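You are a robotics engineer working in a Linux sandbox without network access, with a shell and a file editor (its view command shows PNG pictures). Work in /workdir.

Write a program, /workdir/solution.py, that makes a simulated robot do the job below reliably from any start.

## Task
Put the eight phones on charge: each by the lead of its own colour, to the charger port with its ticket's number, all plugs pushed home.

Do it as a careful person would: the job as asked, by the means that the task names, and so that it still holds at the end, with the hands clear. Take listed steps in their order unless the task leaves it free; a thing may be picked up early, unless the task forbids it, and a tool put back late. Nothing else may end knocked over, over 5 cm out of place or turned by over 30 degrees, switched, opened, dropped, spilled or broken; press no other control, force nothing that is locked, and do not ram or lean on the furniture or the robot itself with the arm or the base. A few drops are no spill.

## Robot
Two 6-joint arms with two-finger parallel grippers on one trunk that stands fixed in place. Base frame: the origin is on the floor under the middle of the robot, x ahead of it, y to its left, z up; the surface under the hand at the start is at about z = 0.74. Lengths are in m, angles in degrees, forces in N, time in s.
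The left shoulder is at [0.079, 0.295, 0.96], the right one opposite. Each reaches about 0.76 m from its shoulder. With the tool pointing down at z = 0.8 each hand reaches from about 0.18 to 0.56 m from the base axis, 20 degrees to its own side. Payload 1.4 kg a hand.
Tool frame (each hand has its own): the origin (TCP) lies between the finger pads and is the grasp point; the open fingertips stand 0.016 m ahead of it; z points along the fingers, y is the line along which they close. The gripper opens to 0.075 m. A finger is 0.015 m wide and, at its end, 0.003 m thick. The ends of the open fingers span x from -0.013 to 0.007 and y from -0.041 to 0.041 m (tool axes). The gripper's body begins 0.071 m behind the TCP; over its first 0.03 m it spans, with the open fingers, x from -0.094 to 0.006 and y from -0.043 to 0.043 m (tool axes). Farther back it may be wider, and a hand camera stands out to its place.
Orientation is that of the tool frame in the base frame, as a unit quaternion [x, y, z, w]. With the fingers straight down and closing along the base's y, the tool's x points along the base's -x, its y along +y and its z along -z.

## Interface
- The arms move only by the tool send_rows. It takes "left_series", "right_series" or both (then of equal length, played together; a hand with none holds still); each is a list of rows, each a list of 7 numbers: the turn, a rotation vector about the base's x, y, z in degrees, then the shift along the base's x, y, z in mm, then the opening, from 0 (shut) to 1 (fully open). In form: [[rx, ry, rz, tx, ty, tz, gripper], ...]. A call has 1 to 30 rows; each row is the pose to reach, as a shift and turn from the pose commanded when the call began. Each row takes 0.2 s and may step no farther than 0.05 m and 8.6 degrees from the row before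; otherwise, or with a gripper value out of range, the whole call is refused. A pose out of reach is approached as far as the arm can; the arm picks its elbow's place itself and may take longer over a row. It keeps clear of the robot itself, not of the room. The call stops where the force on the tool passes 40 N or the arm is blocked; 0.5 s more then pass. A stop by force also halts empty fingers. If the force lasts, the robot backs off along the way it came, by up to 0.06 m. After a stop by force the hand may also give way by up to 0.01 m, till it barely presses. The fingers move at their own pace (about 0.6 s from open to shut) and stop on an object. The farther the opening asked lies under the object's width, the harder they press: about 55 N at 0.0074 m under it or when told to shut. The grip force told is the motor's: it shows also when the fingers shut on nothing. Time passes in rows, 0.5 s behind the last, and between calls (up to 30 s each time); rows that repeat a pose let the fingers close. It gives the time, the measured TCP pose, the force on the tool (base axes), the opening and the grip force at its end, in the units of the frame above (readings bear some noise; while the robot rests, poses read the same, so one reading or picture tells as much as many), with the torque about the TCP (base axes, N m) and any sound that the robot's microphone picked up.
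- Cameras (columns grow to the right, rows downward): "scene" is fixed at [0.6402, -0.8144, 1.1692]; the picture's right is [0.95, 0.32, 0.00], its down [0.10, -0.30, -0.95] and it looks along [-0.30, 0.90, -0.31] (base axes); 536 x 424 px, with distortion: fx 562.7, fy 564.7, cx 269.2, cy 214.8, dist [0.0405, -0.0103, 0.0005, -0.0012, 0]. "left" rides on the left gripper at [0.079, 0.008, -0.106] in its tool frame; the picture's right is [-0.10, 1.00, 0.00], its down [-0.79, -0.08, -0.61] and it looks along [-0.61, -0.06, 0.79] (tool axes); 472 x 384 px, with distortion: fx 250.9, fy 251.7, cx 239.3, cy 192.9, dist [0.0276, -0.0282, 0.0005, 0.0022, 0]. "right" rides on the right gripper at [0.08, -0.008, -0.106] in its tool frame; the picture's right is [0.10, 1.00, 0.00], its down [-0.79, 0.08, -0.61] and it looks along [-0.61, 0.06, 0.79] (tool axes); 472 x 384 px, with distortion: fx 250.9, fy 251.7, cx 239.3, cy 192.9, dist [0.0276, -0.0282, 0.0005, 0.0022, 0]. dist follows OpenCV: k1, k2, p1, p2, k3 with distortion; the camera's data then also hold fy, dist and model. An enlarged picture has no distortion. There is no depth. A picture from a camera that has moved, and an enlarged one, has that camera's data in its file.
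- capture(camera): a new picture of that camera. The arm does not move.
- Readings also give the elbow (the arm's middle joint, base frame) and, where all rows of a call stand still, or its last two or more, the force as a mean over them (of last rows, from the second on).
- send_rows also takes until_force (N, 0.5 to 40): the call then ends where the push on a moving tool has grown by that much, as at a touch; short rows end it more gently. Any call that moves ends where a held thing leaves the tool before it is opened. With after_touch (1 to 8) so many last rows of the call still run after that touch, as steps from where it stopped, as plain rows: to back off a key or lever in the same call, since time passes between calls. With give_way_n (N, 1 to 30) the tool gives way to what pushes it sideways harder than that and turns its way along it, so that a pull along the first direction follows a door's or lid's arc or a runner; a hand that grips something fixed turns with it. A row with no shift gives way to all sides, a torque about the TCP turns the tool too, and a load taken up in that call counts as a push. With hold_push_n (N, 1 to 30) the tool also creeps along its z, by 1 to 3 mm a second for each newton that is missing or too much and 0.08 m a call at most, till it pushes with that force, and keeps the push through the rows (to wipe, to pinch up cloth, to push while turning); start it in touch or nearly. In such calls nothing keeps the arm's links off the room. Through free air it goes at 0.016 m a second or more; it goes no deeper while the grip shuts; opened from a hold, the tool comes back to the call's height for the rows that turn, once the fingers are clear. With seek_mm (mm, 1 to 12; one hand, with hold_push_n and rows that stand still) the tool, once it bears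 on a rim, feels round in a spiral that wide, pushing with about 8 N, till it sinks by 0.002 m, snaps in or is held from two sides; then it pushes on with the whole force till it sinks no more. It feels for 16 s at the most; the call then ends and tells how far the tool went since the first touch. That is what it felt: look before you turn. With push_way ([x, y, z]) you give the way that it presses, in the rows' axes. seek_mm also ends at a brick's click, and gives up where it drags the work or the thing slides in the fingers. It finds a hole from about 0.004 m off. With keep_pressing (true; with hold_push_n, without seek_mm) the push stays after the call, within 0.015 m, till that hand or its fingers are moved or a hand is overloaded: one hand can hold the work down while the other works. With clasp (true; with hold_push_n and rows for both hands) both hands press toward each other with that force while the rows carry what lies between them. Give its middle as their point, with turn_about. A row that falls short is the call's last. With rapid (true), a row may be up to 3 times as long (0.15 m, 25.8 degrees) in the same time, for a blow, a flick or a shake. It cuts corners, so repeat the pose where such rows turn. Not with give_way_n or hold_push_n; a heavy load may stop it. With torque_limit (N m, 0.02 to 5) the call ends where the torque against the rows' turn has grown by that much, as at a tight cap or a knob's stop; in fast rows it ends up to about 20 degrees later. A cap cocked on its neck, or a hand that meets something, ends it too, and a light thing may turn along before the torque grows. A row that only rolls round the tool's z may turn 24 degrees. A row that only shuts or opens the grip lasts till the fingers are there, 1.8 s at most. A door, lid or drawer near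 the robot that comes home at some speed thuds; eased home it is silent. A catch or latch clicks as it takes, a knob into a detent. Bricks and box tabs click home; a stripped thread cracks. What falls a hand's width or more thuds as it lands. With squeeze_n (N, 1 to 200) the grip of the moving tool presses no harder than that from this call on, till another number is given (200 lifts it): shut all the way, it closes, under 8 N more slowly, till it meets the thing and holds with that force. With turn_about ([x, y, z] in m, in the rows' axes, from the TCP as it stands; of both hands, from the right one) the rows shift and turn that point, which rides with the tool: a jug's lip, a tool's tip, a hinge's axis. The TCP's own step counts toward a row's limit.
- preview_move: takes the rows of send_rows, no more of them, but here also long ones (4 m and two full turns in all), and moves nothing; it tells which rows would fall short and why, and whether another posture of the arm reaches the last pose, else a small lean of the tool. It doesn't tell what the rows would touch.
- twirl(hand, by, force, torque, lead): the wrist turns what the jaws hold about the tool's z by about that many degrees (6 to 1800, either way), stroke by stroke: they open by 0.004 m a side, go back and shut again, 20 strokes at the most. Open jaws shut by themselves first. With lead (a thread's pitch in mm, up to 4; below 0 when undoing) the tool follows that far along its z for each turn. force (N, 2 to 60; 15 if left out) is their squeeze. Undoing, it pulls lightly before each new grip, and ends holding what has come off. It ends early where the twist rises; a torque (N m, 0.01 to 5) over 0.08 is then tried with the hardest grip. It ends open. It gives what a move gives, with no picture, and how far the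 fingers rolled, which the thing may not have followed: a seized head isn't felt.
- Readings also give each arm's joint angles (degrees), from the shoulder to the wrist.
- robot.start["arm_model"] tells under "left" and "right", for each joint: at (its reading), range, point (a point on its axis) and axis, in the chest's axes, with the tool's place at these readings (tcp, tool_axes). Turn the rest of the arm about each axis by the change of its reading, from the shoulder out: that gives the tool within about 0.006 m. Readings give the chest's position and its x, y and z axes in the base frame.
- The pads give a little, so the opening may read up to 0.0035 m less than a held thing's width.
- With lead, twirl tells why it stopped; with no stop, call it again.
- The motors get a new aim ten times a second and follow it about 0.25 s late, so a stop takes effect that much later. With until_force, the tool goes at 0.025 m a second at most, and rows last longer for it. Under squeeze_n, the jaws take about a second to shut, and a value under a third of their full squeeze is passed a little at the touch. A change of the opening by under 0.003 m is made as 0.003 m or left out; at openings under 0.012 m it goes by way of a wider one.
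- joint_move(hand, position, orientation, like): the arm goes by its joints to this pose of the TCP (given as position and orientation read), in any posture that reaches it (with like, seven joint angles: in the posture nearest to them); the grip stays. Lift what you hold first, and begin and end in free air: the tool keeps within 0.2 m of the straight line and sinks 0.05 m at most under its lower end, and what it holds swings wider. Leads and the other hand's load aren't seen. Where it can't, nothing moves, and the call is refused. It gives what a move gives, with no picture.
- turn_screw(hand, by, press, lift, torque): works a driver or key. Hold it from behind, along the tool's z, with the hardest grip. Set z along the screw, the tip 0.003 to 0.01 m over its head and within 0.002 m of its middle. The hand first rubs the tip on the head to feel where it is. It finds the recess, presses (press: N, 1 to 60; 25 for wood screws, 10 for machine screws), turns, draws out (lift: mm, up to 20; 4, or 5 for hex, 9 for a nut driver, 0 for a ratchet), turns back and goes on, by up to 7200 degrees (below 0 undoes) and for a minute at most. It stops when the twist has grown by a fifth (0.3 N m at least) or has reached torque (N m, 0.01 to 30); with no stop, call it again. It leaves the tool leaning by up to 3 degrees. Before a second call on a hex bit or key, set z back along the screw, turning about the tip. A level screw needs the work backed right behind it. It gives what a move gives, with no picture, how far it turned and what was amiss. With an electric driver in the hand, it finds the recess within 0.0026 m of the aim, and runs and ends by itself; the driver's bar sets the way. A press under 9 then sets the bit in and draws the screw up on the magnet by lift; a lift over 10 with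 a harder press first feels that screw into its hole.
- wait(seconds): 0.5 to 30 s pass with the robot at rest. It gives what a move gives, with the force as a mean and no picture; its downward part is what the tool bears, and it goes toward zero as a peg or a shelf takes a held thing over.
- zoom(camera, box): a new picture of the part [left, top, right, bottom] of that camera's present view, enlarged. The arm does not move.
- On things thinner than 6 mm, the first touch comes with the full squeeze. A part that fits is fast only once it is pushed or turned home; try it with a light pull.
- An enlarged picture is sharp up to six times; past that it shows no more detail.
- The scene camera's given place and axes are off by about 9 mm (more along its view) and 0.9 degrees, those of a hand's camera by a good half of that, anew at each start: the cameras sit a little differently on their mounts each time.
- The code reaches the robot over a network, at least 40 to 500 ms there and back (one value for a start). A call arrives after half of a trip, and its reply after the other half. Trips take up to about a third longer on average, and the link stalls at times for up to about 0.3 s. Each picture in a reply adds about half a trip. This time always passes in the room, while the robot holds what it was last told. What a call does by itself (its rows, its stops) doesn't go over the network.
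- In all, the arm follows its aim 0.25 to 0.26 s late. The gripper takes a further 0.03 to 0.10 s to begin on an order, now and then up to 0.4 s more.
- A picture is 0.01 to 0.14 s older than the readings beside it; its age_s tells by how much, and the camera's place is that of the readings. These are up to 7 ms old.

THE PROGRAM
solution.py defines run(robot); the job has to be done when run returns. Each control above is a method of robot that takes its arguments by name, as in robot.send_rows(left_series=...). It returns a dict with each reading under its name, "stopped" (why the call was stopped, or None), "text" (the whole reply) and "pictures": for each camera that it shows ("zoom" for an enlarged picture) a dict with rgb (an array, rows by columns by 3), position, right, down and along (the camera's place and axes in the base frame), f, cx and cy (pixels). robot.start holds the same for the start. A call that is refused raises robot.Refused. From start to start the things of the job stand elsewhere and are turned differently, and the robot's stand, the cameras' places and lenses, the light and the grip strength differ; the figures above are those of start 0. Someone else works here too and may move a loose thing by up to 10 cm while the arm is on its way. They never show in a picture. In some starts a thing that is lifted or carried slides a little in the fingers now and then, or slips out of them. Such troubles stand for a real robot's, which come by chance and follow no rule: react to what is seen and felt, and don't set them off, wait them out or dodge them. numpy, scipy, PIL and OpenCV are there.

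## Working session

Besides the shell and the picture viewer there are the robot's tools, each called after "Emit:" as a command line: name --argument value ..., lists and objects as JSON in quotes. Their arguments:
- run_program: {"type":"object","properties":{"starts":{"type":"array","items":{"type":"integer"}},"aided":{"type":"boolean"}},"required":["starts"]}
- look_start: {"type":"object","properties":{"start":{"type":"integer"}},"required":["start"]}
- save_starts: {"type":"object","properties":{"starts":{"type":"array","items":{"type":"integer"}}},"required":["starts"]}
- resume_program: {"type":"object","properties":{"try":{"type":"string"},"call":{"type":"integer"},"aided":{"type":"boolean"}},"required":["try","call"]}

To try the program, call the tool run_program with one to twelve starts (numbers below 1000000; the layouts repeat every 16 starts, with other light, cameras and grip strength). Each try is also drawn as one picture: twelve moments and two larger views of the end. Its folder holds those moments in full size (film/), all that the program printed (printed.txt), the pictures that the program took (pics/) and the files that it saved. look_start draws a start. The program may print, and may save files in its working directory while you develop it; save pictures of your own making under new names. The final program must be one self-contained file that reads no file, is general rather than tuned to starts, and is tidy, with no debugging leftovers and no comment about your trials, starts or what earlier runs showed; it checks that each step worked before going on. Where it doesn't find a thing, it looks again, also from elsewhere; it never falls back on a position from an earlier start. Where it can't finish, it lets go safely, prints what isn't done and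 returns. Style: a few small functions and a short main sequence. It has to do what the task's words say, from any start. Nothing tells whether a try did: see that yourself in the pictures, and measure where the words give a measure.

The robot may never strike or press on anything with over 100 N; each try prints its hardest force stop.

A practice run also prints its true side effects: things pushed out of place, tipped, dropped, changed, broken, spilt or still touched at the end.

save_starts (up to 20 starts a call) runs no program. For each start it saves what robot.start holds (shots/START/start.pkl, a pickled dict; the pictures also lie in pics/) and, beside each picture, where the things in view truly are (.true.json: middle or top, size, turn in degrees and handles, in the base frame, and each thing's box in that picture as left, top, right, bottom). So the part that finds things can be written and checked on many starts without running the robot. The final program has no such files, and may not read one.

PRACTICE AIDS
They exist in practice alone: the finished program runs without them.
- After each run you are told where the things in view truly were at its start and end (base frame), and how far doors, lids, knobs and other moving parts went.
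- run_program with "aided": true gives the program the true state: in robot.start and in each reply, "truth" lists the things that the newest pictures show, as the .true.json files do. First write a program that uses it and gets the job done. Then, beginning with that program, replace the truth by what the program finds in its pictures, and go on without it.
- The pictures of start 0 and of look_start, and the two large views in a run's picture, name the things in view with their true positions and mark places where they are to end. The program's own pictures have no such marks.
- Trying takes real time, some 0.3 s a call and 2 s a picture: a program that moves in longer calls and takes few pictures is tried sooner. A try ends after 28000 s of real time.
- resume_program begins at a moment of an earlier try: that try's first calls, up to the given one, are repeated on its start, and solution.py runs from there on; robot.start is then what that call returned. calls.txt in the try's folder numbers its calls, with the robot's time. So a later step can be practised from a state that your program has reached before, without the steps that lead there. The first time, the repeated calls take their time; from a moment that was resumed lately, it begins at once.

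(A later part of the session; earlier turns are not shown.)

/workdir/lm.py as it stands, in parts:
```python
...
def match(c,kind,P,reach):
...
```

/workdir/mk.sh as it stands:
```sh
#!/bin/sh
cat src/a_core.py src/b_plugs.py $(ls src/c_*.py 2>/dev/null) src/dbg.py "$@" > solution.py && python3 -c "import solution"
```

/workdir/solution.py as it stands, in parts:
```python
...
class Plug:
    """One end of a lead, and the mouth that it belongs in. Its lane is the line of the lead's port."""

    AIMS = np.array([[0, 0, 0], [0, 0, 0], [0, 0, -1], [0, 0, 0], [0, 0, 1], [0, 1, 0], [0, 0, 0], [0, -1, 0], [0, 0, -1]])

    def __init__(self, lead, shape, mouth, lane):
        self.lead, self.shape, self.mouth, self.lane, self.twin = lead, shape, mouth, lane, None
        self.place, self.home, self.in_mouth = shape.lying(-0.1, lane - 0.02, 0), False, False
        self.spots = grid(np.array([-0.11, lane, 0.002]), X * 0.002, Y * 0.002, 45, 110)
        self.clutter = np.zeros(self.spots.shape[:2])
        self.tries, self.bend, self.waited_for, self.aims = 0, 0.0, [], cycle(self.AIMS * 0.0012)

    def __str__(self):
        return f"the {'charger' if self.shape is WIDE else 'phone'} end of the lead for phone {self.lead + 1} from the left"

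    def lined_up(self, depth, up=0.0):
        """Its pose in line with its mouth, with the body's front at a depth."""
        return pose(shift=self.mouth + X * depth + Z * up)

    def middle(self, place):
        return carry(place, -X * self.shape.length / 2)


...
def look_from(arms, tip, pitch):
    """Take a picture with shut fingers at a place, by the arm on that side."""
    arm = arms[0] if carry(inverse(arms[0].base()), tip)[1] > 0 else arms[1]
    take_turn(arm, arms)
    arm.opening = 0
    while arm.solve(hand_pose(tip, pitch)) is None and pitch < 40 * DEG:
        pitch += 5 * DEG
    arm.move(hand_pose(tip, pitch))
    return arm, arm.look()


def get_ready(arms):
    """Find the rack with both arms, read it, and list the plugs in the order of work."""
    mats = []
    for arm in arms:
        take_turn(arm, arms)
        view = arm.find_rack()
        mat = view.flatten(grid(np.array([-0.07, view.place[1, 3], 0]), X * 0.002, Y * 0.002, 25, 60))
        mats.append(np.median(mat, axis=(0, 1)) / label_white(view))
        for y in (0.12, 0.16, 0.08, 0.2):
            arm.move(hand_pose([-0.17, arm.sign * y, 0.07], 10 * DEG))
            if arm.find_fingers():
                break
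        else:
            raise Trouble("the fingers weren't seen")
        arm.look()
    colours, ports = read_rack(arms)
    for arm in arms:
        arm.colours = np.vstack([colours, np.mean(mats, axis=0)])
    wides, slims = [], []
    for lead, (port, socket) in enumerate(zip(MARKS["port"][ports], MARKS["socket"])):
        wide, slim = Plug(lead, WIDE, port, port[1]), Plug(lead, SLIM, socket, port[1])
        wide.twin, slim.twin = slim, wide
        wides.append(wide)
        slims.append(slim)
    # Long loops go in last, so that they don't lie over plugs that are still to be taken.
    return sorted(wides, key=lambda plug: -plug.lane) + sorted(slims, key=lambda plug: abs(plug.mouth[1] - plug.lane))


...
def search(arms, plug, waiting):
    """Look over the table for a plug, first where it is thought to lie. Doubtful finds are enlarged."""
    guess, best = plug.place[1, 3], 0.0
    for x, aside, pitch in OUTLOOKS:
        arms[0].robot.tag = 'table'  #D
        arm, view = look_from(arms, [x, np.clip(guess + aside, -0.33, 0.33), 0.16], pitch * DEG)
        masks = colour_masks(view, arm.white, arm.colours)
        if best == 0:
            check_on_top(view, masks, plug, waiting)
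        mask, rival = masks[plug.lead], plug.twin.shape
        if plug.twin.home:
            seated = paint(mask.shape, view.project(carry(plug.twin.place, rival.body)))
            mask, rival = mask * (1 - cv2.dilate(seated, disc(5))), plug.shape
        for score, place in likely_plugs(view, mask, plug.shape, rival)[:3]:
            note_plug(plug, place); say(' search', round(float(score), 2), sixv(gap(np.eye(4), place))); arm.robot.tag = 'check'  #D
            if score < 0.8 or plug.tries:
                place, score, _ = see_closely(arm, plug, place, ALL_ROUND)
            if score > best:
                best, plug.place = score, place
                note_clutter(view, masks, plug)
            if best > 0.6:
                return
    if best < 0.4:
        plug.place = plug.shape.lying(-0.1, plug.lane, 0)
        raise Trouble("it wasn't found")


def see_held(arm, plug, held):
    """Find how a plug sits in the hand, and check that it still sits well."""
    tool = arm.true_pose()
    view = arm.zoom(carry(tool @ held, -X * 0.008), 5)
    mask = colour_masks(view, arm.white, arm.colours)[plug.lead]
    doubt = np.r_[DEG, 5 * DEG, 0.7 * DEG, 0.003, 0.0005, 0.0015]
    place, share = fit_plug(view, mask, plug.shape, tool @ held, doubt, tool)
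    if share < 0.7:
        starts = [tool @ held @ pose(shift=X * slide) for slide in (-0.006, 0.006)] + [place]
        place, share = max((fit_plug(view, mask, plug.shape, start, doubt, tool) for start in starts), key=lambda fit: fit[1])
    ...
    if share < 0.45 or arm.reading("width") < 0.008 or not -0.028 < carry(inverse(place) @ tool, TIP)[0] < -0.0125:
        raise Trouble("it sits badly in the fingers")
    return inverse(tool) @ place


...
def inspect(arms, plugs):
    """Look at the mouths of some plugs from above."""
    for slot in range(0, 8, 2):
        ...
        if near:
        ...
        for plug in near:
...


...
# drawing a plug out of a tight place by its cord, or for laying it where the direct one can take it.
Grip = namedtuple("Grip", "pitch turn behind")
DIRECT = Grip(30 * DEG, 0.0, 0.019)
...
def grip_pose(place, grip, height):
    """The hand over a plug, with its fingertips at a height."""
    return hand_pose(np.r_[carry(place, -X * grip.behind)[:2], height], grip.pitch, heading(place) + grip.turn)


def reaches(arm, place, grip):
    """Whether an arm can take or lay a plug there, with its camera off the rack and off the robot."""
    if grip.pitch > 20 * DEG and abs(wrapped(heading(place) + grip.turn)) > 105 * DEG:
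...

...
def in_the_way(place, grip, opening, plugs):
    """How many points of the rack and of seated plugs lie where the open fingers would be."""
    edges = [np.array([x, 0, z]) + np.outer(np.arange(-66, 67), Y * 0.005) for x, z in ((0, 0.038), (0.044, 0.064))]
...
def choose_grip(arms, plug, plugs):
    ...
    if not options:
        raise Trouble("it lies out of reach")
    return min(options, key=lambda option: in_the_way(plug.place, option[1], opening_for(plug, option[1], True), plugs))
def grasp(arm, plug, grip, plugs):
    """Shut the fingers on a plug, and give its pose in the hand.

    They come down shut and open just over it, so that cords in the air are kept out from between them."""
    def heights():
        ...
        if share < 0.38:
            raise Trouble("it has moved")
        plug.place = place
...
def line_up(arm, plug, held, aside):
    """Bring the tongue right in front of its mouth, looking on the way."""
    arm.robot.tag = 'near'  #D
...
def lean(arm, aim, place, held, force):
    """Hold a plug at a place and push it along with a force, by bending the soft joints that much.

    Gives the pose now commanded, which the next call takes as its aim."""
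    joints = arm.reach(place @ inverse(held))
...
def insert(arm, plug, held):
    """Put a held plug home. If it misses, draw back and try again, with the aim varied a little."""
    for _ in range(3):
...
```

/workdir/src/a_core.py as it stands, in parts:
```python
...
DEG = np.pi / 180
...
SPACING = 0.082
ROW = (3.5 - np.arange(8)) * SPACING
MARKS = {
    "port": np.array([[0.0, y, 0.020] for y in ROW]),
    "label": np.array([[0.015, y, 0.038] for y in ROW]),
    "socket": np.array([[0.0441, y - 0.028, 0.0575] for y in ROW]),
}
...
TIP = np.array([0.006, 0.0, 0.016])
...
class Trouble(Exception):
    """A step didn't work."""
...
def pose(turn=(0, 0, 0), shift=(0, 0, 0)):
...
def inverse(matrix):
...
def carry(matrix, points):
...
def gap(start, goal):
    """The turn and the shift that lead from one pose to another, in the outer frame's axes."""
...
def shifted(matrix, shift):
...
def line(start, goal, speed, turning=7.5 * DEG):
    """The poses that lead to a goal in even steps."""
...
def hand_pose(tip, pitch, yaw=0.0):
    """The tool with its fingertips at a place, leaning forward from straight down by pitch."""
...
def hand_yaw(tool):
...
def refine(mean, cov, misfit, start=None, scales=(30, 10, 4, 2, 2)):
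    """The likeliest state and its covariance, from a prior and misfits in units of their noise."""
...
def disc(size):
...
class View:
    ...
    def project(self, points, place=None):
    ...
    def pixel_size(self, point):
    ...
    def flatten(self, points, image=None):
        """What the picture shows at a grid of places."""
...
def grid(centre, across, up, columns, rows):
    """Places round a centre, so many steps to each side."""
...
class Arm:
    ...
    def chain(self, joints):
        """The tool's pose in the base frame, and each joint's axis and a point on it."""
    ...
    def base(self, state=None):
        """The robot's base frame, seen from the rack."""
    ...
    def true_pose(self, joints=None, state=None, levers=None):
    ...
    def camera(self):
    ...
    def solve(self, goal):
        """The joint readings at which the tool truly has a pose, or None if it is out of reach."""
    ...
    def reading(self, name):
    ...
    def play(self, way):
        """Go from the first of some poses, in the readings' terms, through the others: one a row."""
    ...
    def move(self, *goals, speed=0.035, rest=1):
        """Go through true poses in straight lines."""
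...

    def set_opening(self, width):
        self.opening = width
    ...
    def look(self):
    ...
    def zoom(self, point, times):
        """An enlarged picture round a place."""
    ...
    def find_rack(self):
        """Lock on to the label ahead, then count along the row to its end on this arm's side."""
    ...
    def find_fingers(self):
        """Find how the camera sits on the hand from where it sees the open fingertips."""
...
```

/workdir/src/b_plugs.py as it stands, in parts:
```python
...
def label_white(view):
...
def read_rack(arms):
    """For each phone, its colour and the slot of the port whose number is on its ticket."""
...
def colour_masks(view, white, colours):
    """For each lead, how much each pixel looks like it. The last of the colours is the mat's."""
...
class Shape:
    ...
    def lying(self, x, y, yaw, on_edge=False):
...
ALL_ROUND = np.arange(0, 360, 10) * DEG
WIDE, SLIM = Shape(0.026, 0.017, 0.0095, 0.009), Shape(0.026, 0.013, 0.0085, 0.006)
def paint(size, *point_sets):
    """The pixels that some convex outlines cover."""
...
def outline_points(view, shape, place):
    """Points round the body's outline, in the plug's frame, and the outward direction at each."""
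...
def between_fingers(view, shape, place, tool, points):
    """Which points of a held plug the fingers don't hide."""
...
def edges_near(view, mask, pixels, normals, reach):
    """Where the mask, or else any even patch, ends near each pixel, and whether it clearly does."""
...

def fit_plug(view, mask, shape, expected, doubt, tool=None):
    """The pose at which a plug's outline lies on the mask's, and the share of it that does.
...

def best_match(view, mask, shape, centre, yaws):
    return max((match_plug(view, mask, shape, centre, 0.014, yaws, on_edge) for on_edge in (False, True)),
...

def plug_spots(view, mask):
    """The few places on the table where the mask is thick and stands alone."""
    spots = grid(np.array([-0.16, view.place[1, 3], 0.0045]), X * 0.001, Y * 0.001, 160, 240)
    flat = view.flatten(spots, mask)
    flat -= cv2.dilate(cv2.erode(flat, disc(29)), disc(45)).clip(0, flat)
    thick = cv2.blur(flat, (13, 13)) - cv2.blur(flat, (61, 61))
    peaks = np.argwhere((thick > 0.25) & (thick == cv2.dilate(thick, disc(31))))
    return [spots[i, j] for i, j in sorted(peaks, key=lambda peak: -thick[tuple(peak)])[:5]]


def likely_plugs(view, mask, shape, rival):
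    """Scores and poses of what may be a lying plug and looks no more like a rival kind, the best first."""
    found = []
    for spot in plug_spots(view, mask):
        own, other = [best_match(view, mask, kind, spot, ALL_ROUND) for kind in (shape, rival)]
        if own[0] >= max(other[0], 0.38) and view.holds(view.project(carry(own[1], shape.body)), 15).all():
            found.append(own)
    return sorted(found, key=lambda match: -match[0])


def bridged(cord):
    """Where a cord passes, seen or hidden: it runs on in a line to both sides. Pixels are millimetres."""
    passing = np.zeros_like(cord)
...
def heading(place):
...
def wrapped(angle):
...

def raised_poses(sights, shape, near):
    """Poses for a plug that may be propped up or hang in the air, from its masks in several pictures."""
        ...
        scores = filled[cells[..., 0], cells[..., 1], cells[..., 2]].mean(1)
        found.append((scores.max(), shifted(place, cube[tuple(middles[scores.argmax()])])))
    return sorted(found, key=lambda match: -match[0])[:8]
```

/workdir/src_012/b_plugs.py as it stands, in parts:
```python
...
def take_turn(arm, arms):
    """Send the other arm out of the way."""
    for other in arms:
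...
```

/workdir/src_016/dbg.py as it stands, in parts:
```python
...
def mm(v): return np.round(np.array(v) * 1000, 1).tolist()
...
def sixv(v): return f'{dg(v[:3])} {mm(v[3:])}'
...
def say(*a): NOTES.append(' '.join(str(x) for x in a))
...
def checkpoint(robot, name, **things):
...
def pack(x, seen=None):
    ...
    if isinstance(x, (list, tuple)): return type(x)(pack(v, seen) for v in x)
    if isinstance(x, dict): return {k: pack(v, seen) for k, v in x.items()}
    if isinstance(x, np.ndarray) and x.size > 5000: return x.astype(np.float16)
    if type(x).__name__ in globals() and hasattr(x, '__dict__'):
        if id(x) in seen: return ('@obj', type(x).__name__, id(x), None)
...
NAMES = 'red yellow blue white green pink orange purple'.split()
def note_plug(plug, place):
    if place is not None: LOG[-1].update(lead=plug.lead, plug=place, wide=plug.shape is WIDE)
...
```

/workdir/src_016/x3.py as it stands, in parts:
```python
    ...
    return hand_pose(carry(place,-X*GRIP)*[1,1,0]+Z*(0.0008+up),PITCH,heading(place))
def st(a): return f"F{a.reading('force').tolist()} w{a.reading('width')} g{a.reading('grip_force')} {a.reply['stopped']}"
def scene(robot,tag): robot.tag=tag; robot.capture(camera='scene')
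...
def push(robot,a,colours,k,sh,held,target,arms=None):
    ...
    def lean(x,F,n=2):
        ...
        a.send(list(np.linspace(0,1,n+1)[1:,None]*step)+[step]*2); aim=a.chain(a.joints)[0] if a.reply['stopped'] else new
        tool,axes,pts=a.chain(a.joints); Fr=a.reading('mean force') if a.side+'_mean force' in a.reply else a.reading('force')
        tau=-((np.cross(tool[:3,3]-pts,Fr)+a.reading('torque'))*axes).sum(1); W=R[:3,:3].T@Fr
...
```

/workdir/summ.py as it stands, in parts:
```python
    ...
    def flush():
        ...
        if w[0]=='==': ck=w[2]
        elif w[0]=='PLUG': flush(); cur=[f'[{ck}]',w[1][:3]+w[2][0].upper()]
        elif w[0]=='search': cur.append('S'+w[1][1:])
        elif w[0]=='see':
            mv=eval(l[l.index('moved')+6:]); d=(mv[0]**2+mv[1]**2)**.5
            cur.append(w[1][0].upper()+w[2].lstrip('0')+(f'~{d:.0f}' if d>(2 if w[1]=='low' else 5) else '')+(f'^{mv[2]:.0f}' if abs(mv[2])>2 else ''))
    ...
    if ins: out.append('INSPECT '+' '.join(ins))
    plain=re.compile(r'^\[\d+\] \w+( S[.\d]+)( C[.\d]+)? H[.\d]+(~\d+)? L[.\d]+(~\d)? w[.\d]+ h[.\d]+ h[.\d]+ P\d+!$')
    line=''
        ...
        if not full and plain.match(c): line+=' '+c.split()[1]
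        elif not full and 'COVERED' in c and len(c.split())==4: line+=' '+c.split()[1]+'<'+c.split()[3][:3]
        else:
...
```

```bash
cd /workdir; python3 - <<'E'
s=open('src/b_plugs.py').read()
a=s.index('def fit_plug('); b=s.index('def best_match(')
s=s[:a]+'''def undimmed(view, mask, body):
    """Dark fingers mirror a plug's colour, so pixels much dimmer than its body count less."""
    value = cv2.GaussianBlur(view.rgb.max(2), (0, 0), 0.6)
    inside = paint(mask.shape, view.project(body)) * mask > 0.8
    return mask * np.clip(value / np.percentile(value[inside], 30) / 0.6, 0, 1) ** 2 if inside.any() else mask


def fit_plug(sights, shape, expected, doubt, tool=None):
    """The pose at which a plug's outline lies on its masks in some views, and the share of it that does.

    The doubt tells how far it may be turned and shifted from the expected pose, about its middle.
    The state's last number is how much wider than the plug its outline looks."""
    middle = pose(shift=-X * shape.length / 2)

    def placed(state):
        return expected @ middle @ pose(state[:3], state[3:6]) @ inverse(middle)

    def misfit(state):
        place = placed(state)
        return np.concatenate([(((view.project(carry(place, points)) - edges) * normals).sum(1) * size + state[6]) * clear / 0.0004
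                               for view, size, points, normals, edges, clear in outlines])
    state = np.zeros(7)
    sights = [(view, undimmed(view, mask, carry(expected, shape.body))) for view, mask in sights]
    for reach in (0.004, 0.003, 0.0015, 0.001):
        place, outlines = placed(state), []
        for view, mask in sights:
            size, (points, normals) = view.pixel_size(place[:3, 3]), outline_points(view, shape, place)
            if tool is not None:
                seen = between_fingers(view, shape, place, tool, points)
                points, normals = points[seen], normals[seen]
            edges = edges_near(view, mask, view.project(carry(place, points)), normals, int(reach / size) + 2)
            outlines.append((view, size, points, normals, *edges))
        state = refine(np.zeros(7), np.diag(np.r_[doubt, 0.00015] ** 2), misfit, state, (reach / 0.0016,) * 2)[0]
    allowed = np.concatenate([clear * (0.75 + size / 0.0008) for _, size, *_, clear in outlines])
    return placed(state), np.mean(np.abs(misfit(state)) < allowed)


def best_fit(sights, shape, starts, doubt, tool=None):
    return max((fit_plug(sights, shape, start, doubt, tool) for start in starts), key=lambda fit: fit[1])


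'''+s[b:]
a=s.index('def plug_spots('); b=s.index('def bridged(')
s=s[:a]+'''def plug_spots(view, mask):
    """The few places on the table where the mask is thick and stands alone."""
    spots = grid(np.array([-0.16, view.place[1, 3], 0.0045]), X * 0.001, Y * 0.001, 160, 240)
    flat = view.flatten(spots, mask)
    flat -= cv2.dilate(cv2.erode(flat, disc(29)), disc(45)).clip(0, flat)
    thick = cv2.GaussianBlur(cv2.blur(flat, (13, 13)) - cv2.blur(flat, (61, 61)), (0, 0), 1.5)
    peaks = np.argwhere((thick > 0.25) & (thick == cv2.dilate(thick, disc(31))))
    return [spots[i, j] for i, j in sorted(peaks, key=lambda peak: -thick[tuple(peak)])[:4]]


def likely_plugs(view, mask, shapes):
    """Scores, kinds and poses of what may be lying plugs of some kinds, the best first."""
    found = []
    for spot in plug_spots(view, mask):
        score, place, shape = max(((*best_match(view, mask, shape, spot, ALL_ROUND), shape) for shape in shapes),
                                  key=lambda match: match[0])
        if score > 0.38 and view.holds(view.project(carry(place, shape.body)), 15).all():
            found.append((score, shape, place))
    return sorted(found, key=lambda match: -match[0])


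'''+s[b:]
a=s.index('def raised_poses(')
rp=s[a:].replace('''        found.append((scores.max(), shifted(place, cube[tuple(middles[scores.argmax()])])))
    return sorted(found, key=lambda match: -match[0])[:8]''','''        found.append((scores.max(), shifted(place, cube[tuple(middles[scores.argmax()])])))
    return [place for _, place in sorted(found, key=lambda match: -match[0])[:8]]''')
s=s[:a].rstrip()+'\n'
i=s.index('def bridged(')
s=s[:i]+rp+'\n\n'+s[i:]
open('src/b_plugs.py','w').write(s)

s=open('src/a_core.py').read()
s=s.replace('''    def set_opening(self, width):''','''    def rise(self):
        """Draw the fingers straight up, clear of all cords."""
        now, height = self.chain(self.joints)[0], max(0.1 - carry(self.true_pose(), TIP)[2], 0.02)
        self.play([now] + line(now, shifted(now, Z * height), 0.02))

    def set_opening(self, width):''')
open('src/a_core.py','w').write(s)
E
cat > src/c_work.py <<'E'


# ---------------------------------------------------------------- getting ready

class Plug:
    """One end of a lead, and the mouth that it belongs in. Its lane is the line of the lead's port."""

    AIMS = np.array([[0, 0, 0], [0, 0, 0], [0, 0, -1], [0, 0, 0], [0, 0, 1], [0, 1, 0], [0, 0, 0], [0, -1, 0], [0, 0, -1]])

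    def __init__(self, lead, shape, mouth, lane):
        self.lead, self.shape, self.mouth, self.lane, self.twin = lead, shape, mouth, lane, None
        self.place, self.home, self.in_mouth = shape.lying(-0.1, lane, 0), False, False
        self.sight, self.clutter, self.under = None, None, set()
        self.tries, self.moves, self.presses, self.bend, self.aims = 0, 0, 0, 0.0, cycle(self.AIMS * 0.0012)

    def __str__(self):
        return f"the {'charger' if self.shape is WIDE else 'phone'} end of the lead for phone {self.lead + 1} from the left"

    @property
    def loose(self):
        return not (self.home or self.in_mouth)

    def lined_up(self, depth, up=0.0):
        """Its pose in line with its mouth, with the body's front at a depth."""
        return pose(shift=self.mouth + X * depth + Z * up)

    def middle(self, place=None):
        return carry(self.place if place is None else place, -X * self.shape.length / 2)


def take_turn(arm, arms):
    """Send the other arm out of the way."""
    for other in arms:
        if other is not arm and not other.parked:
            other.move(other.base() @ hand_pose([0.27, other.sign * 0.5, 0.97], 20 * DEG))
        other.parked = other is not arm


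def look_from(arms, tip, pitch):
    """Take a picture with shut fingers at a place, by the arm on that side."""
    arm = arms[0] if carry(inverse(arms[0].base()), tip)[1] > 0 else arms[1]
    take_turn(arm, arms)
    arm.opening = 0
    while arm.solve(hand_pose(tip, pitch)) is None and pitch < 40 * DEG:
        pitch += 5 * DEG
    arm.move(hand_pose(tip, pitch))
    return arm, arm.look()


def get_ready(arms):
    """Find the rack with both arms, read it, and list the plugs by their ports from the left."""
    mats = []
    for arm in arms:
        take_turn(arm, arms)
        view = arm.find_rack()
        mat = view.flatten(grid(np.array([-0.07, view.place[1, 3], 0]), X * 0.002, Y * 0.002, 25, 60))
        mats.append(np.median(mat, axis=(0, 1)) / label_white(view))
        for y in (0.12, 0.16, 0.08, 0.2):
            arm.move(hand_pose([-0.17, arm.sign * y, 0.07], 10 * DEG))
            if arm.find_fingers():
                break
        else:
            raise Trouble("the fingers weren't seen")
        arm.look()
    colours, ports = read_rack(arms)
    for arm in arms:
        arm.colours = np.vstack([colours, np.mean(mats, axis=0)])
    plugs = []
    for lead in ports.argsort():
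        port = MARKS["port"][ports[lead]]
        wide, slim = Plug(lead, WIDE, port, port[1]), Plug(lead, SLIM, MARKS["socket"][lead], port[1])
        wide.twin, slim.twin = slim, wide
        plugs += [wide, slim]
    for y in (-0.2, 0, 0.2):
        arms[0].robot.tag = 'over'  #D
        survey(*look_from(arms, [-0.168, y, 0.16], 15 * DEG), plugs)
    return plugs


# ---------------------------------------------------------------- finding plugs

# Where the fingertips are held to look over the table: x, the way aside from the plug, and their lean.
OUTLOOKS = [(-0.168, 0, 15), (-0.21, 0, 0), (-0.168, 0.1, 15), (-0.168, -0.1, 15), (-0.08, 0, 10),
            (-0.2, 0.22, 5), (-0.2, -0.22, 5)]
TABLE_SPOTS = grid(np.array([-0.11, 0, 0.002]), X * 0.001, Y * 0.001, 100, 400)


def plug_mask(view, masks, plug, near):
    """Where a plug's colour shows: filled in under crossing cords, and without its seated twin."""
    mask, size = masks[plug.lead], view.pixel_size(near)
    others = cv2.dilate(masks.sum(0) - mask, disc(5)).clip(0, 1)
    mask = np.maximum(mask, others * cv2.morphologyEx(mask, cv2.MORPH_CLOSE, disc(min(int(0.011 / size), 70) | 1)))
    if not plug.twin.loose:
        parts = [view.project(carry(plug.twin.place, part)) for part in (plug.twin.shape.body, plug.twin.shape.boot)]
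        mask = mask * (1 - cv2.dilate(paint(mask.shape, *parts), disc(min(int(0.002 / size), 20) + 3 | 1)))
    return mask


def note_layers(view, masks, plugs):
    """Note for some plugs which other leads lie across theirs, away from the ports."""
    cords, passing = {}, {}
    for plug in {plug.lead: plug for plug in plugs}.values():
        cord = np.uint8(view.flatten(TABLE_SPOTS, masks[plug.lead]) > 0.5)
        cord = cv2.morphologyEx(cord, cv2.MORPH_OPEN, np.ones((2, 2)))
        by_port = (TABLE_SPOTS[..., 0] > -0.09) & (np.abs(TABLE_SPOTS[..., 1] - plug.lane) < 0.015)
        cords[plug.lead], passing[plug.lead] = cord * ~(by_port & plug.twin.home), bridged(cord)
    for plug in plugs:
        plug.under = {lead for lead in cords
                      if np.sum(cords[lead] * passing[plug.lead]) > np.sum(cords[plug.lead] * passing[lead]) + 8}


def survey(arm, view, plugs):
    """Note where the loose plugs in a picture of the table lie. Gives its colour masks."""
    masks = colour_masks(view, arm.white, arm.colours)
    near = [plug for plug in plugs if plug.loose and abs(plug.middle()[1] - view.place[1, 3]) < 0.22]
    for plug in {plug.lead: plug for plug in near}.values():
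        ends = {end.shape: end for end in (plug, plug.twin) if end.loose}
        for score, shape, place in likely_plugs(view, plug_mask(view, masks, plug, plug.middle()), ends)[::-1]:
            if score > 0.62:
                ends[shape].place = place
    note_layers(view, masks, near)
    return masks


def note_clutter(view, masks, plug):
    """Note how full the table is, leaving out what would move with a plug."""
    layers = np.array([view.flatten(TABLE_SPOTS, mask) for mask in masks])
    layers[plug.lead] *= np.linalg.norm(TABLE_SPOTS - carry(plug.place, -X * 0.04), axis=2) > 0.06
    if plug.twin.loose:
        layers[plug.lead] += np.linalg.norm(TABLE_SPOTS - plug.twin.middle(), axis=2) < 0.011
    plug.clutter = cv2.blur(np.maximum(layers.max(0), 0.1 * ~view.holds(view.project(TABLE_SPOTS))), (45, 33))


def see_closely(arm, plug, near, yaws, earlier=()):
    """From an enlarged picture: a loose plug's pose, the share of its outline seen, the sight, and whether
    it is crowded. If it doesn't lie flat, an earlier sight from elsewhere tells how it stands."""
    shape, middle = plug.shape, plug.middle(near)
    view = arm.zoom(middle, min(np.linalg.norm(arm.camera()[:3, 3] - middle) / 0.046, 5))
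    masks, eye = colour_masks(view, arm.white, arm.colours), view.place[:3, 3]
    sight = view, plug_mask(view, masks, plug, middle)
    _, start = best_match(*sight, shape, eye + (middle - eye) * (eye[2] - 0.0045) / (eye[2] - middle[2]), yaws)
    upright = np.abs(start[2, :3])
    place, share = fit_plug([sight], shape, start, np.r_[DEG + upright * 10 * DEG, 0.0043 - upright * 0.004])
    if share < (0.85 if np.linalg.norm(plug.middle(place) - middle) < 0.006 else 0.95):
        sights = [*earlier, sight]
        starts = [place, near] + (raised_poses(sights, shape, middle) if earlier else [])
        raised, fuller = best_fit(sights, shape, starts, np.r_[[12 * DEG] * 3, 0.006, 0.005, 0.005])
        flat = fit_plug(sights, shape, place, np.r_[[DEG] * 3, [0.0005] * 3])[1]
        if fuller > max(flat + 0.08, 0.6) and plug.middle(raised)[2] > 0.003:
            place, share = raised, fuller
    beside = [carry(place, grid(np.array([-0.017, side * (shape.width / 2 + 0.006), -0.002]), X * 0.0005, Y * 0.0005, 16, 8))
              for side in (-1, 1)]
    note_plug(plug, place); say('  see', arm.robot.tag, round(share, 2), sixv(gap(np.eye(4), place)), 'moved', mm(plug.middle(place) - middle))  #D
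    return place, share, sight, max(view.flatten(spots, masks.sum(0)).mean() for spots in beside) > 0.1


def search(arms, plug, plugs):
    """Look over the table for a plug, first where it is thought to lie. Doubtful finds are enlarged."""
    guess, best = plug.middle(), 0.0
    for x, aside, pitch in OUTLOOKS:
        arms[0].robot.tag = 'table'  #D
        arm, view = look_from(arms, [x, np.clip(guess[1] + aside, -0.33, 0.33), 0.16], pitch * DEG)
        masks = survey(arm, view, [other for other in plugs if other is not plug or not best])
        mask = plug_mask(view, masks, plug, guess)
        found = likely_plugs(view, mask, [end.shape for end in (plug, plug.twin) if end.loose])
        for score, _, place in [find for find in found if find[1] is plug.shape][:3]:
            note_plug(plug, place); say(' search', round(float(score), 2), sixv(gap(np.eye(4), place))); arm.robot.tag = 'check'  #D
            sight = view, mask
            if score < 0.8 or plug.tries:
                place, score, sight, _ = see_closely(arm, plug, place, ALL_ROUND)
            if score > best:
                best, chosen, plug.place, plug.sight = score, place, place, sight
                note_clutter(view, masks, plug)
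            if best > 0.6:
                return
    if best < 0.4:
        plug.place = plug.shape.lying(-0.1, plug.lane, 0)
        raise Trouble("it wasn't found")
    plug.place = chosen


def see_held(arm, plug, held):
    """Find how a plug sits in the hand, and check that it still sits well."""
    tool = arm.true_pose()
    view = arm.zoom(carry(tool @ held, -X * 0.008), 5)
    sights = [(view, plug_mask(view, colour_masks(view, arm.white, arm.colours), plug, tool[:3, 3]))]
    doubt = np.r_[DEG, 5 * DEG, 0.7 * DEG, 0.003, 0.0005, 0.0015]
    place, share = fit_plug(sights, plug.shape, tool @ held, doubt, tool)
    if share < 0.7:
        starts = [tool @ held @ pose(shift=X * slide) for slide in (-0.006, 0.006)] + [place]
        place, share = best_fit(sights, plug.shape, starts, doubt, tool)
    note_plug(plug, place); say('  held', round(share, 2), sixv(gap(tool @ held, place)), 'tip', mm(carry(inverse(place) @ tool, TIP)))  #D
    if share < 0.45 or arm.reading("width") < 0.008 or not -0.028 < carry(inverse(place) @ tool, TIP)[0] < -0.0125:
        raise Trouble("it sits badly in the fingers")
    return inverse(tool) @ place


def see_seated(view, masks, plug):
    """Note whether a plug is home, or sits badly in its mouth, or isn't there."""
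    mask = plug_mask(view, masks, plug, plug.mouth)
    starts = [plug.lined_up(-0.001), plug.lined_up(-0.005)] + [plug.lined_up(-0.002) @ pose(Z * yaw * DEG) for yaw in (-12, 12)]
    fits = [fit_plug([(view, mask)], plug.shape, start, np.r_[DEG, DEG, 4 * DEG, 0.003, 0.001, 0.0002]) for start in starts]
    place, share = max(fits, key=lambda fit: fit[1] + 0.1 * (fit is fits[0]))
    body = paint(mask.shape, view.project(carry(place, plug.shape.body))) > 0
    there = mask[body].mean() > 0.35 and np.maximum(mask, masks.sum(0))[body].mean() > 0.7
    # A taut cord may draw a latched plug a little aside, so one that was pressed again gets more slack.
    straight = place[0, 3] - plug.mouth[0] > -0.0016 - 0.0007 * plug.presses and abs(heading(place)) < (7 + 8 * plug.presses) * DEG
    plug.home = there and (straight if share > 0.6 else plug.home)
    plug.in_mouth = there and not plug.home
    note_plug(plug, place); say(' inspect', NAMES[plug.lead], 'W' if plug.shape is WIDE else 's', round(share, 2), 'home' if plug.home else 'LOOSE' if there else 'MISSING', sixv(gap(plug.lined_up(0), place)))  #D
    if there:
        plug.place = place


def inspect(arms, plugs):
    """Look at the mouths of some plugs from above."""
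    for slot in range(0, 8, 2):
        near = [plug for plug in plugs if abs(plug.mouth[1] - ROW[slot] + 0.055) < SPACING]
        if near:
            arms[0].robot.tag = 'inspect'  #D
            arm, _ = look_from(arms, [-0.035, ROW[slot] - 0.055, 0.13], 15 * DEG)
        for plug in near:
            view = arm.zoom(plug.middle(plug.lined_up(0)), 4.5)
            see_seated(view, colour_masks(view, arm.white, arm.colours), plug)


# ---------------------------------------------------------------- the order of work

def shuts_in(plug, other, y, margin=0.0):
    """Whether a plug's cord, once it is home, would fence in another plug that lies at y near the rack.

    From a port the cord runs straight out; to a phone it hangs in a loop that swings past the socket."""
    if plug.shape is SLIM:
        along = (y - plug.lane) * np.sign(plug.mouth[1] - plug.lane)
        return (other is not plug.twin) & (along > -0.015 - margin) & (along < abs(plug.mouth[1] - plug.lane) + 0.035 + margin)
    if other is plug.twin:
        return np.abs(y - plug.lane) < 0.028 + margin
    return (y - plug.lane) * np.sign(other.lane - plug.lane) < 0.022 + margin


def fenced_in(plug, plugs):
    return [other for other in plugs if other is not plug and other.loose and shuts_in(plug, other, other.middle()[1])]


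def to_clear(plug, plugs):
    """The plugs to draw back from the rack before this one goes home."""
    return [other for other in fenced_in(plug, plugs) if plug.loose and other.middle()[0] > -0.095 and other.moves < 4]


def burden(plug, plugs):
    """How much speaks against putting a plug home now."""
    others = [other for other in plugs if other.lead != plug.lead and not other.home]
    covered = any(other.lead in plug.under for other in others)
    if plug.shape is WIDE:
        hindrance = 0.1 + 0.5 * len(fenced_in(plug, others)) + 0.5 * len(to_clear(plug, others))
    else:
        ports = [other for other in others if other.shape is WIDE and shuts_in(plug, other, other.lane, 0.025)]
        hindrance = 3 * len(ports) + len(to_clear(plug, others))
    return plug.loose * (hindrance + 1.5 * covered) + 0.3 * plug.tries


def next_step(plugs):
    """The plug to take next, and whether it is only to be moved out of the way."""
    due = [plug for plug in plugs if not plug.home and plug.tries < 16 and (plug.shape is WIDE or plug.twin.home)]
    if not due:
        return None, False
    plug = min(due, key=lambda plug: burden(plug, plugs))
    in_way = to_clear(plug, plugs)
    PLAN[:] = [name(plug), round(float(burden(plug, plugs)), 1)]  #D
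    return (in_way[0], True) if in_way else (plug, False)


# ---------------------------------------------------------------- taking and laying a plug

# A grip: how far the fingers lean forward, whether the hand is turned about, and how far behind the
# front of the plug's body they take it. For plugging in they have to lean about as in the direct one,
# against the plug; the other grips serve to lay it where it can be taken so.
Grip = namedtuple("Grip", "pitch turn behind")
DIRECT = Grip(30 * DEG, 0.0, 0.019)
FORWARD = [DIRECT] + [Grip(pitch * DEG, 0.0, 0.018) for pitch in (20, 10, 0)]
BY_CORD = [Grip(30 * DEG, 0.0, 0.042), Grip(30 * DEG, 0.0, 0.055)]
BACKWARD = [Grip(pitch * DEG, np.pi, 0.008) for pitch in (0, 15, 30)]


def grip_pose(place, grip, height):
    """The hand over a plug, with its fingertips at a height."""
    return hand_pose(np.r_[carry(place, -X * grip.behind)[:2], height], grip.pitch, heading(place) + grip.turn)


def underside(plug, grip):
    """How high a plug's underside is where a grip takes it."""
    half = np.abs(plug.place[2, 1:3]) @ [plug.shape.width, plug.shape.height] / 2
    return max(carry(plug.place, -X * grip.behind)[2] - half, 0.0)


def reaches(arm, place, grip):
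    """Whether an arm can take or lay a plug there, with its camera off the rack and off the robot."""
    if grip.pitch > 19 * DEG and abs(wrapped(heading(place) + grip.turn)) > 105 * DEG:
        return False
    joints = arm.solve(grip_pose(place, grip, 0))
    return (joints is not None and (arm.chain(joints)[0] @ arm.mount)[0, 3] > 0.2
            and arm.solve(grip_pose(place, grip, 0.1)) is not None)


def opening_for(plug, grip, crowded):
    return 0.014 if grip in BY_CORD else plug.shape.width + (0.007 if crowded else 0.012)


def in_the_way(tool, opening, plugs):
    """How many points of the rack and of seated plugs lie where the open fingers would be."""
    edges = [np.array([x, 0, z]) + np.outer(np.arange(-66, 67), Y * 0.005) for x, z in ((0, 0.038), (0.044, 0.064))]
    seated = [carry(plug.place, np.vstack([plug.shape.body, plug.shape.boot])) for plug in plugs if plug.home]
    ahead, aside, up = (TIP - carry(inverse(tool), np.vstack(edges + seated))).T
    front = np.interp(up, [0, 0.043, 0.065], [0.01, 0.043, 0.09])
    return np.sum((up > -0.002) & (ahead > -0.002) & (ahead < front) & (np.abs(aside) < opening / 2 + 0.005 + 0.12 * up))


def choose_grip(arms, plug, plugs):
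    """The best arm and grip to take a plug as it lies. One that stands on its nose needs steeper fingers."""
    side = carry(inverse(arms[0].base()), (plug.place[:3, 3] + plug.mouth) / 2)[1]
    arms = sorted(arms, key=lambda arm: (not reaches(arm, plug.lined_up(0.005), DIRECT), -arm.sign * side))
    forward = sorted(FORWARD, key=lambda grip: abs(grip.pitch + np.arcsin(-plug.place[2, 0]) - 33 * DEG))
    grips = [DIRECT] if plug.in_mouth else forward[:1] + BY_CORD * (plug.tries % 4 < 3) + forward[1:] + BACKWARD
    fallback = None
    for grip, arm in product(grips, arms):
        if reaches(arm, plug.place, grip):
            count = in_the_way(grip_pose(plug.place, grip, underside(plug, grip)), opening_for(plug, grip, True), plugs)
            if not count:
                return arm, grip
            if fallback is None or count < fallback[0]:
                fallback = count, arm, grip
    if fallback is None:
        raise Trouble("it lies out of reach")
    return fallback[1:]


def refresh(arm, plug):
    """See from close by how a loose plug lies now. Gives its pose, the share seen and whether it is crowded."""
    arm.look()
    if plug.in_mouth:
        return plug.place, 1.0, True
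    yaws = heading(plug.place) + np.arange(-20, 21, 5) * DEG
    place, share, _, crowded = see_closely(arm, plug, plug.place, yaws, [plug.sight])
    return place, share, crowded


def approach(arms, plug, plugs):
    """Hover over a plug with shut fingers, and once more if it turns out to need another grip."""
    arm, grip = choose_grip(arms, plug, plugs)
    for again in (True, False):
        say(' grip', arm.side, round(grip.pitch / DEG), round(grip.turn / DEG), grip.behind)  #D
        take_turn(arm, arms)
        arm.opening = 0
        hover = plug.middle()[2] + 0.016 + max(grip.behind, DIRECT.behind) / 2
        arm.move(grip_pose(plug.place, grip, 0.1), grip_pose(plug.place, grip, hover))
        arm.robot.tag = 'hover'  #D
        place, share, crowded = refresh(arm, plug)
        if share < 0.38:
            raise Trouble("it has moved")
        plug.place = place
        if not again or (arm, grip) == choose_grip(arms, plug, plugs):
            return arm, grip, crowded
        arm.rise()
        arm, grip = choose_grip(arms, plug, plugs)


def grasp(arm, plug, grip, crowded, plugs):
    """Shut the fingers on a plug, and give its pose in the hand.

    They come down shut and open just over it, so that cords in the air are kept out from between them."""
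    def over():
        return grip_pose(plug.place, grip, carry(plug.place, plug.shape.body)[:, 2].max() + 0.004)

    def down(clearance):
        return grip_pose(plug.place, grip, underside(plug, grip) + clearance)
    crowded = crowded != (plug.tries % 3 == 2) or in_the_way(down(0), opening_for(plug, grip, False), plugs) > 0
    arm.move(over(), speed=0.012)
    arm.set_opening(opening_for(plug, grip, crowded))
    arm.robot.tag = 'low'  #D
    place, share, _ = refresh(arm, plug)
    if share > 0.6 and np.linalg.norm(gap(plug.place, place)[3:]) > 0.002:
        plug.place = place
        arm.move(over(), speed=0.008)
    low = down(0.0035 if crowded and grip not in BY_CORD and plug.loose else 0.0008)
    arm.move(low, speed=0.008, rest=2)
    say('  down', sixv(gap(low, arm.true_pose())), crowded)  #D
    arm.set_opening(0)
    say('  width', arm.reading("width"), arm.reading("grip_force"))  #D
    held = inverse(arm.true_pose()) @ plug.place
    return pose(Y * np.arctan2(-held[2, 0], held[0, 0]), held[:3, 3] * [1, 0, 1])


def holds(arm, width):
    return abs(arm.reading("width") + 0.0013 - width) < 0.0014


def resting_places(arm, plug, grip, plugs):
    """Poses to lay a plug down in, and the turn to each. Those come first that are empty, near,
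    easy on its cord, and not to be fenced in by another."""
    window = np.s_[70:731:10, 50:151:10]
    spots, start = TABLE_SPOTS[window].reshape(-1, 3), plug.middle()
    paths = start[:2] + (spots[:, None, :2] - start[:2]) * np.array([[0.35], [0.7], [1], [1]]) - TABLE_SPOTS[0, 0, :2]
    clutter = cv2.remap(plug.clutter, np.float32(paths * 1000), None, cv2.INTER_LINEAR).mean(1)
    fenced = np.any([shuts_in(other, plug, spots[:, 1], 0.012) & (other is not plug and other.loose) for other in plugs], 0)
    unfit = 0.25 * (fenced & (spots[:, 0] > -0.105)) + plug.twin.home * (np.linalg.norm(spots - plug.twin.mouth, axis=1) > 0.23)
    ahead, opened = carry(inverse(arm.base()), spots)[:, 0], 20 * DEG * np.sign(start[1] - plug.twin.middle()[1])
    options = []
    for yaw in [wrapped(heading(plug.place))] + list(np.arange(-90, 91, 15) * DEG) * (grip not in BY_CORD):
        bend = wrapped(yaw + grip.turn) - wrapped(heading(plug.place) + grip.turn)
        arc = 0.1 * np.array([np.sinc(bend / np.pi) - 1, np.sin(bend / 2) * np.sinc(bend / np.pi / 2), 0])
        easy = carry(pose(Z * heading(plug.place), plug.place[:3, 3]), arc - X * 0.038) + carry(pose(Z * yaw), X * 0.025)
        cost = (clutter + np.linalg.norm((spots - easy)[:, :2], axis=1) + 0.03 * abs(yaw - opened) + 0.02 * abs(bend)
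                + 0.1 * (bend * plug.bend > 1) + unfit + (ahead - 0.13 * np.cos(yaw) < 0.212))
        options += [(cost[n], plug.shape.lying(*spots[n, :2], yaw) @ pose(shift=X * plug.shape.length / 2), bend)
                    for n in cost.argsort()[:8]]
    return [option[1:] for option in sorted(options, key=lambda option: option[0])]


def tipped_over(arm, plug, place, grip):
    """The hand rolled so far that a plug held on its edge falls flat, with the wrist clear of the rack."""
    for roll in 43 * DEG * (-1) ** (plug.tries + plug.moves) * np.array([1, -1]):
        tool = shifted(place @ pose(X * roll) @ inverse(place) @ grip_pose(place, grip, 0.002), Z * 0.006)
        if carry(tool, -Z * 0.25)[0] < -0.08 and arm.solve(tool) is not None:
            return [tool]
    return []


def put_down(arm, arms, plug, grip, plugs):
    """Slide a held plug to a free spot from which it can be taken and plugged in. It is kept low,
    so that its cord can't wind round another."""
    fit = [other for other in arms if reaches(other, plug.lined_up(0.005), DIRECT)]
    for place, bend in resting_places(arm, plug, grip, plugs):
        if (not in_the_way(grip_pose(place, grip, 0), 0.03, plugs) and reaches(arm, place, grip)
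                and any(reaches(other, place, DIRECT) for other in fit)):
            break
    else:
        place, bend = plug.place, 0.0
    tool = arm.true_pose()
    tip = carry(tool, TIP)
    over = grip_pose(place, grip, tip[2] + 0.002)
    halfway = hand_pose((tip + carry(over, TIP)) / 2, grip.pitch, (hand_yaw(tool) + hand_yaw(over)) / 2)
    last = tipped_over(arm, plug, place, grip) if grip not in BY_CORD and holds(arm, plug.shape.height) else []
    say(' putdown', sixv(gap(np.eye(4), place)), len(last))  #D
    arm.move(halfway, over, *(last or [grip_pose(place, grip, 0.002)]), speed=0.012, rest=2)
    plug.place, plug.bend = place, bend


def let_go(arms):
    """Open the working hand a little and draw it up."""
    for arm in arms:
        if not arm.parked and carry(arm.true_pose(), TIP)[2] < 0.095:
            arm.set_opening(arm.opening or float(arm.reading("width")) + 0.012)
            arm.rise()


# ---------------------------------------------------------------- plugging in

STIFFNESS = np.array([250, 370, 350, 17, 13, 10])  # Of the joints, in N m per radian.


def bring(arm, plug, held):
    """Carry a held plug over the other leads to the front of its mouth. The ports lie too low to pass
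    over loops, so the way to them leads along their lanes."""
    start, far = arm.true_pose() @ held, -plug.shape.tongue - 0.035
    clear = shifted(start, start[:3, 0] * -0.012 + Z * 0.008)
    lane = plug.lined_up(np.clip(clear[0, 3], -0.1, far) if plug.shape is WIDE else far, 0.03)
    way = [clear, shifted(clear, Z * (lane[2, 3] - clear[2, 3])), lane, plug.lined_up(far, 0.02), plug.lined_up(far)]
    arm.move(*[place @ inverse(held) for place in way], speed=0.018)


def line_up(arm, plug, held, aside):
    """Bring the tongue right in front of its mouth, looking on the way."""
    arm.robot.tag = 'near'  #D
    for depth in (-0.012, -0.003):
        arm.move(shifted(plug.lined_up(depth - plug.shape.tongue), aside) @ inverse(held), speed=0.01)
        arm.look()
        say('  near', sixv(gap(plug.lined_up(0), arm.true_pose() @ held)))  #D


def lean(arm, aim, place, held, force):
    """Hold a plug at a place and push it along with a force, by bending the soft joints that much.

    Gives the pose now commanded, which the next call takes as its aim."""
    joints = arm.reach(place @ inverse(held))
    tool, axes, points = arm.chain(joints)
    front = tool @ held
    goal = arm.chain(joints + (np.cross(front[:3, 3] - points, front[:3, 0] * force) * axes).sum(1) / STIFFNESS)[0]
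    arm.play([aim] + line(aim, goal, 0.008, 2 * DEG) + [goal] * 2)
    return goal


def push(arm, plug, held, aside):
    """Push ever harder till the plug snaps home, and ease off again. Gives whether it is home.

    One that was seen all but home was latched already, so no snap is to be heard from it."""
    aim, seen_at = arm.chain(arm.joints)[0], plug.place[0, 3] - plug.mouth[0] if plug.in_mouth else -1.0
    arm.heard.discard("snap")
    try:
        for force in (0, 2, 5, 9, 13, 17, 20, 22, 24, 26):
            depth = max(np.interp(force, [0, 6, 20], [-plug.shape.tongue - 0.001, -0.0065, -0.003]), seen_at)
            aim = lean(arm, aim, shifted(plug.lined_up(depth), aside), held, force)
            miss, felt = (arm.true_pose() @ held)[:3, 3] - plug.mouth, arm.base()[:3, :3] @ arm.reading("mean force")
            say('  push', force, mm(miss), felt.round(1).tolist(), "snap" in arm.heard)  #D
            if "snap" in arm.heard or (np.abs(miss) > [0.02, 0.006, 0.009]).any():
                break
            aside = aside + felt * [0, 0.0005, 0.0002] * (force > 2)
    except Trouble:
        aim = arm.chain(arm.joints)[0]
    plug.presses = (plug.presses + 1) * ("snap" not in arm.heard and seen_at > -0.003)
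    plug.home = "snap" in arm.heard or plug.presses > 0
    plug.in_mouth, plug.place = not plug.home, plug.lined_up(0 if plug.home else -0.005)
    lean(arm, aim, plug.place, held, 0)
    return plug.home


def insert(arm, plug, held):
    """Put a held plug home. If it misses, draw back and try again, with the aim varied a little."""
    for _ in range(3):
        aside = next(plug.aims) * plug.loose
        if plug.loose:
            arm.robot.tag = 'far'  #D
            arm.look()
            held = see_held(arm, plug, held)
            line_up(arm, plug, held, aside)
        if push(arm, plug, held, aside):
            return
        arm.move(plug.lined_up(-plug.shape.tongue - 0.03) @ inverse(held), speed=0.008, rest=3)
        say('  pulled', mm((arm.true_pose() @ held)[:3, 3] - plug.mouth), arm.reading('force'))  #D
        plug.in_mouth = False


def fit_to_insert(arm, plug, grip, held):
    lean_in_hand = np.arcsin(held[2, 0]) - DIRECT.pitch
    return (grip in FORWARD and -6 * DEG < lean_in_hand < 13 * DEG and holds(arm, plug.shape.width)
            and reaches(arm, plug.lined_up(0.005), DIRECT))


def handle(arms, plug, only_move, plugs):
    """Take a plug and put it home. If it isn't to go in, or won't as it is held, lay it down anew."""
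    arm, grip, crowded = approach(arms, plug, plugs)
    held = grasp(arm, plug, grip, crowded, plugs)
    try:
        if not only_move and fit_to_insert(arm, plug, grip, held):
            if plug.loose:
                arm.robot.tag = 'shut'  #D
                held = see_held(arm, plug, held)
                bring(arm, plug, held)
            insert(arm, plug, held)
    finally:
        if plug.loose and (grip in BY_CORD or arm.reading("width") > 0.005):
            put_down(arm, arms, plug, grip, plugs)


def work_through(arms, plugs):
    """Put plugs home till all are, or till one is heard to pop out. Each step is planned anew
    after a look at the plug that it would take."""
    looked_at = []
    while not any("pop" in arm.heard for arm in arms):
        plug, only_move = next_step(plugs)
        if plug is None:
            return
        try:
            if plug not in looked_at:
                looked_at.append(plug)
                if len(looked_at) == 1: checkpoint(arms[0].robot, 'next', plugs=plugs)  #D
                say('PLUG', NAMES[plug.lead], 'wide' if plug.shape is WIDE else 'slim', plug.tries, 't', arms[0].robot.t, only_move, *PLAN)  #D
                if plug.loose:
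                    search(arms, plug, plugs)
                else:
                    inspect(arms, [plug])
                continue
            if plug is not looked_at[-1]: say('BACK', name(plug), only_move)  #D
            handle(arms, plug, only_move, plugs)
        except Trouble:
            say(' TROUBLE', sys.exc_info()[1])  #D
            pass
        let_go(arms)
        looked_at = []
        plug.moves += only_move
        plug.tries += not (only_move or plug.home)


def charge_all(arms, plugs):
    """Put all plugs home, look them over, and redo any that aren't."""
    for _ in range(12):
        work_through(arms, plugs)
        for arm in arms:
            arm.heard.clear()
        inspect(arms, [plug for plug in plugs if not plug.loose])
        if next_step(plugs)[0] is None:
            return
E
python3 - <<'E'
s=open('/workdir/src/dbg.py').read()
s=s.replace("def note_plug(","PLAN = []\ndef name(p): return NAMES[p.lead][:3] + ('W' if p.shape is WIDE else 'S')\ndef note_plug(")
s=s.replace("    if type(x).__name__ in globals() and hasattr","    if isinstance(x, View): return None\n    if type(x).__name__ in globals() and hasattr")
s=s.replace("    if isinstance(x, dict): return {k: pack(v, seen) for k, v in x.items()}","    if isinstance(x, dict): return {k: None if k in ('sight', 'clutter') else pack(v, seen) for k, v in x.items()}")
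open('/workdir/src/dbg.py','w').write(s)
s=open('/workdir/summ.py').read()
s=s.replace("elif w[0]=='PLUG': flush(); cur=[f'[{ck}]',w[1][:3]+w[2][0].upper()]","""elif w[0]=='PLUG':
            nm=w[1][:3]+w[2][0].upper()
            if len(w)>6: nm=(f'{nm}>{w[7]}' if w[6]=='True' else nm)+(f':{w[8]}' if float(w[8])>0.15 else '')
            flush(); cur=[f'[{ck}]',nm]""")
s=s.replace(r"^\[\d+\] \w+( S",r"^\[\d+\] [\w:.]+( S")
s=s.replace("        elif not full and 'COVERED'","        elif not full and re.match(r'^\\[\\d+\\] \\S+ S[.\\d]+$',c): line+=' ('+c.split()[1]+')'\n        elif not full and 'COVERED'")
open('/workdir/summ.py','w').write(s)
E
./mk.sh src/x6.py
```

```text
(no output)
```

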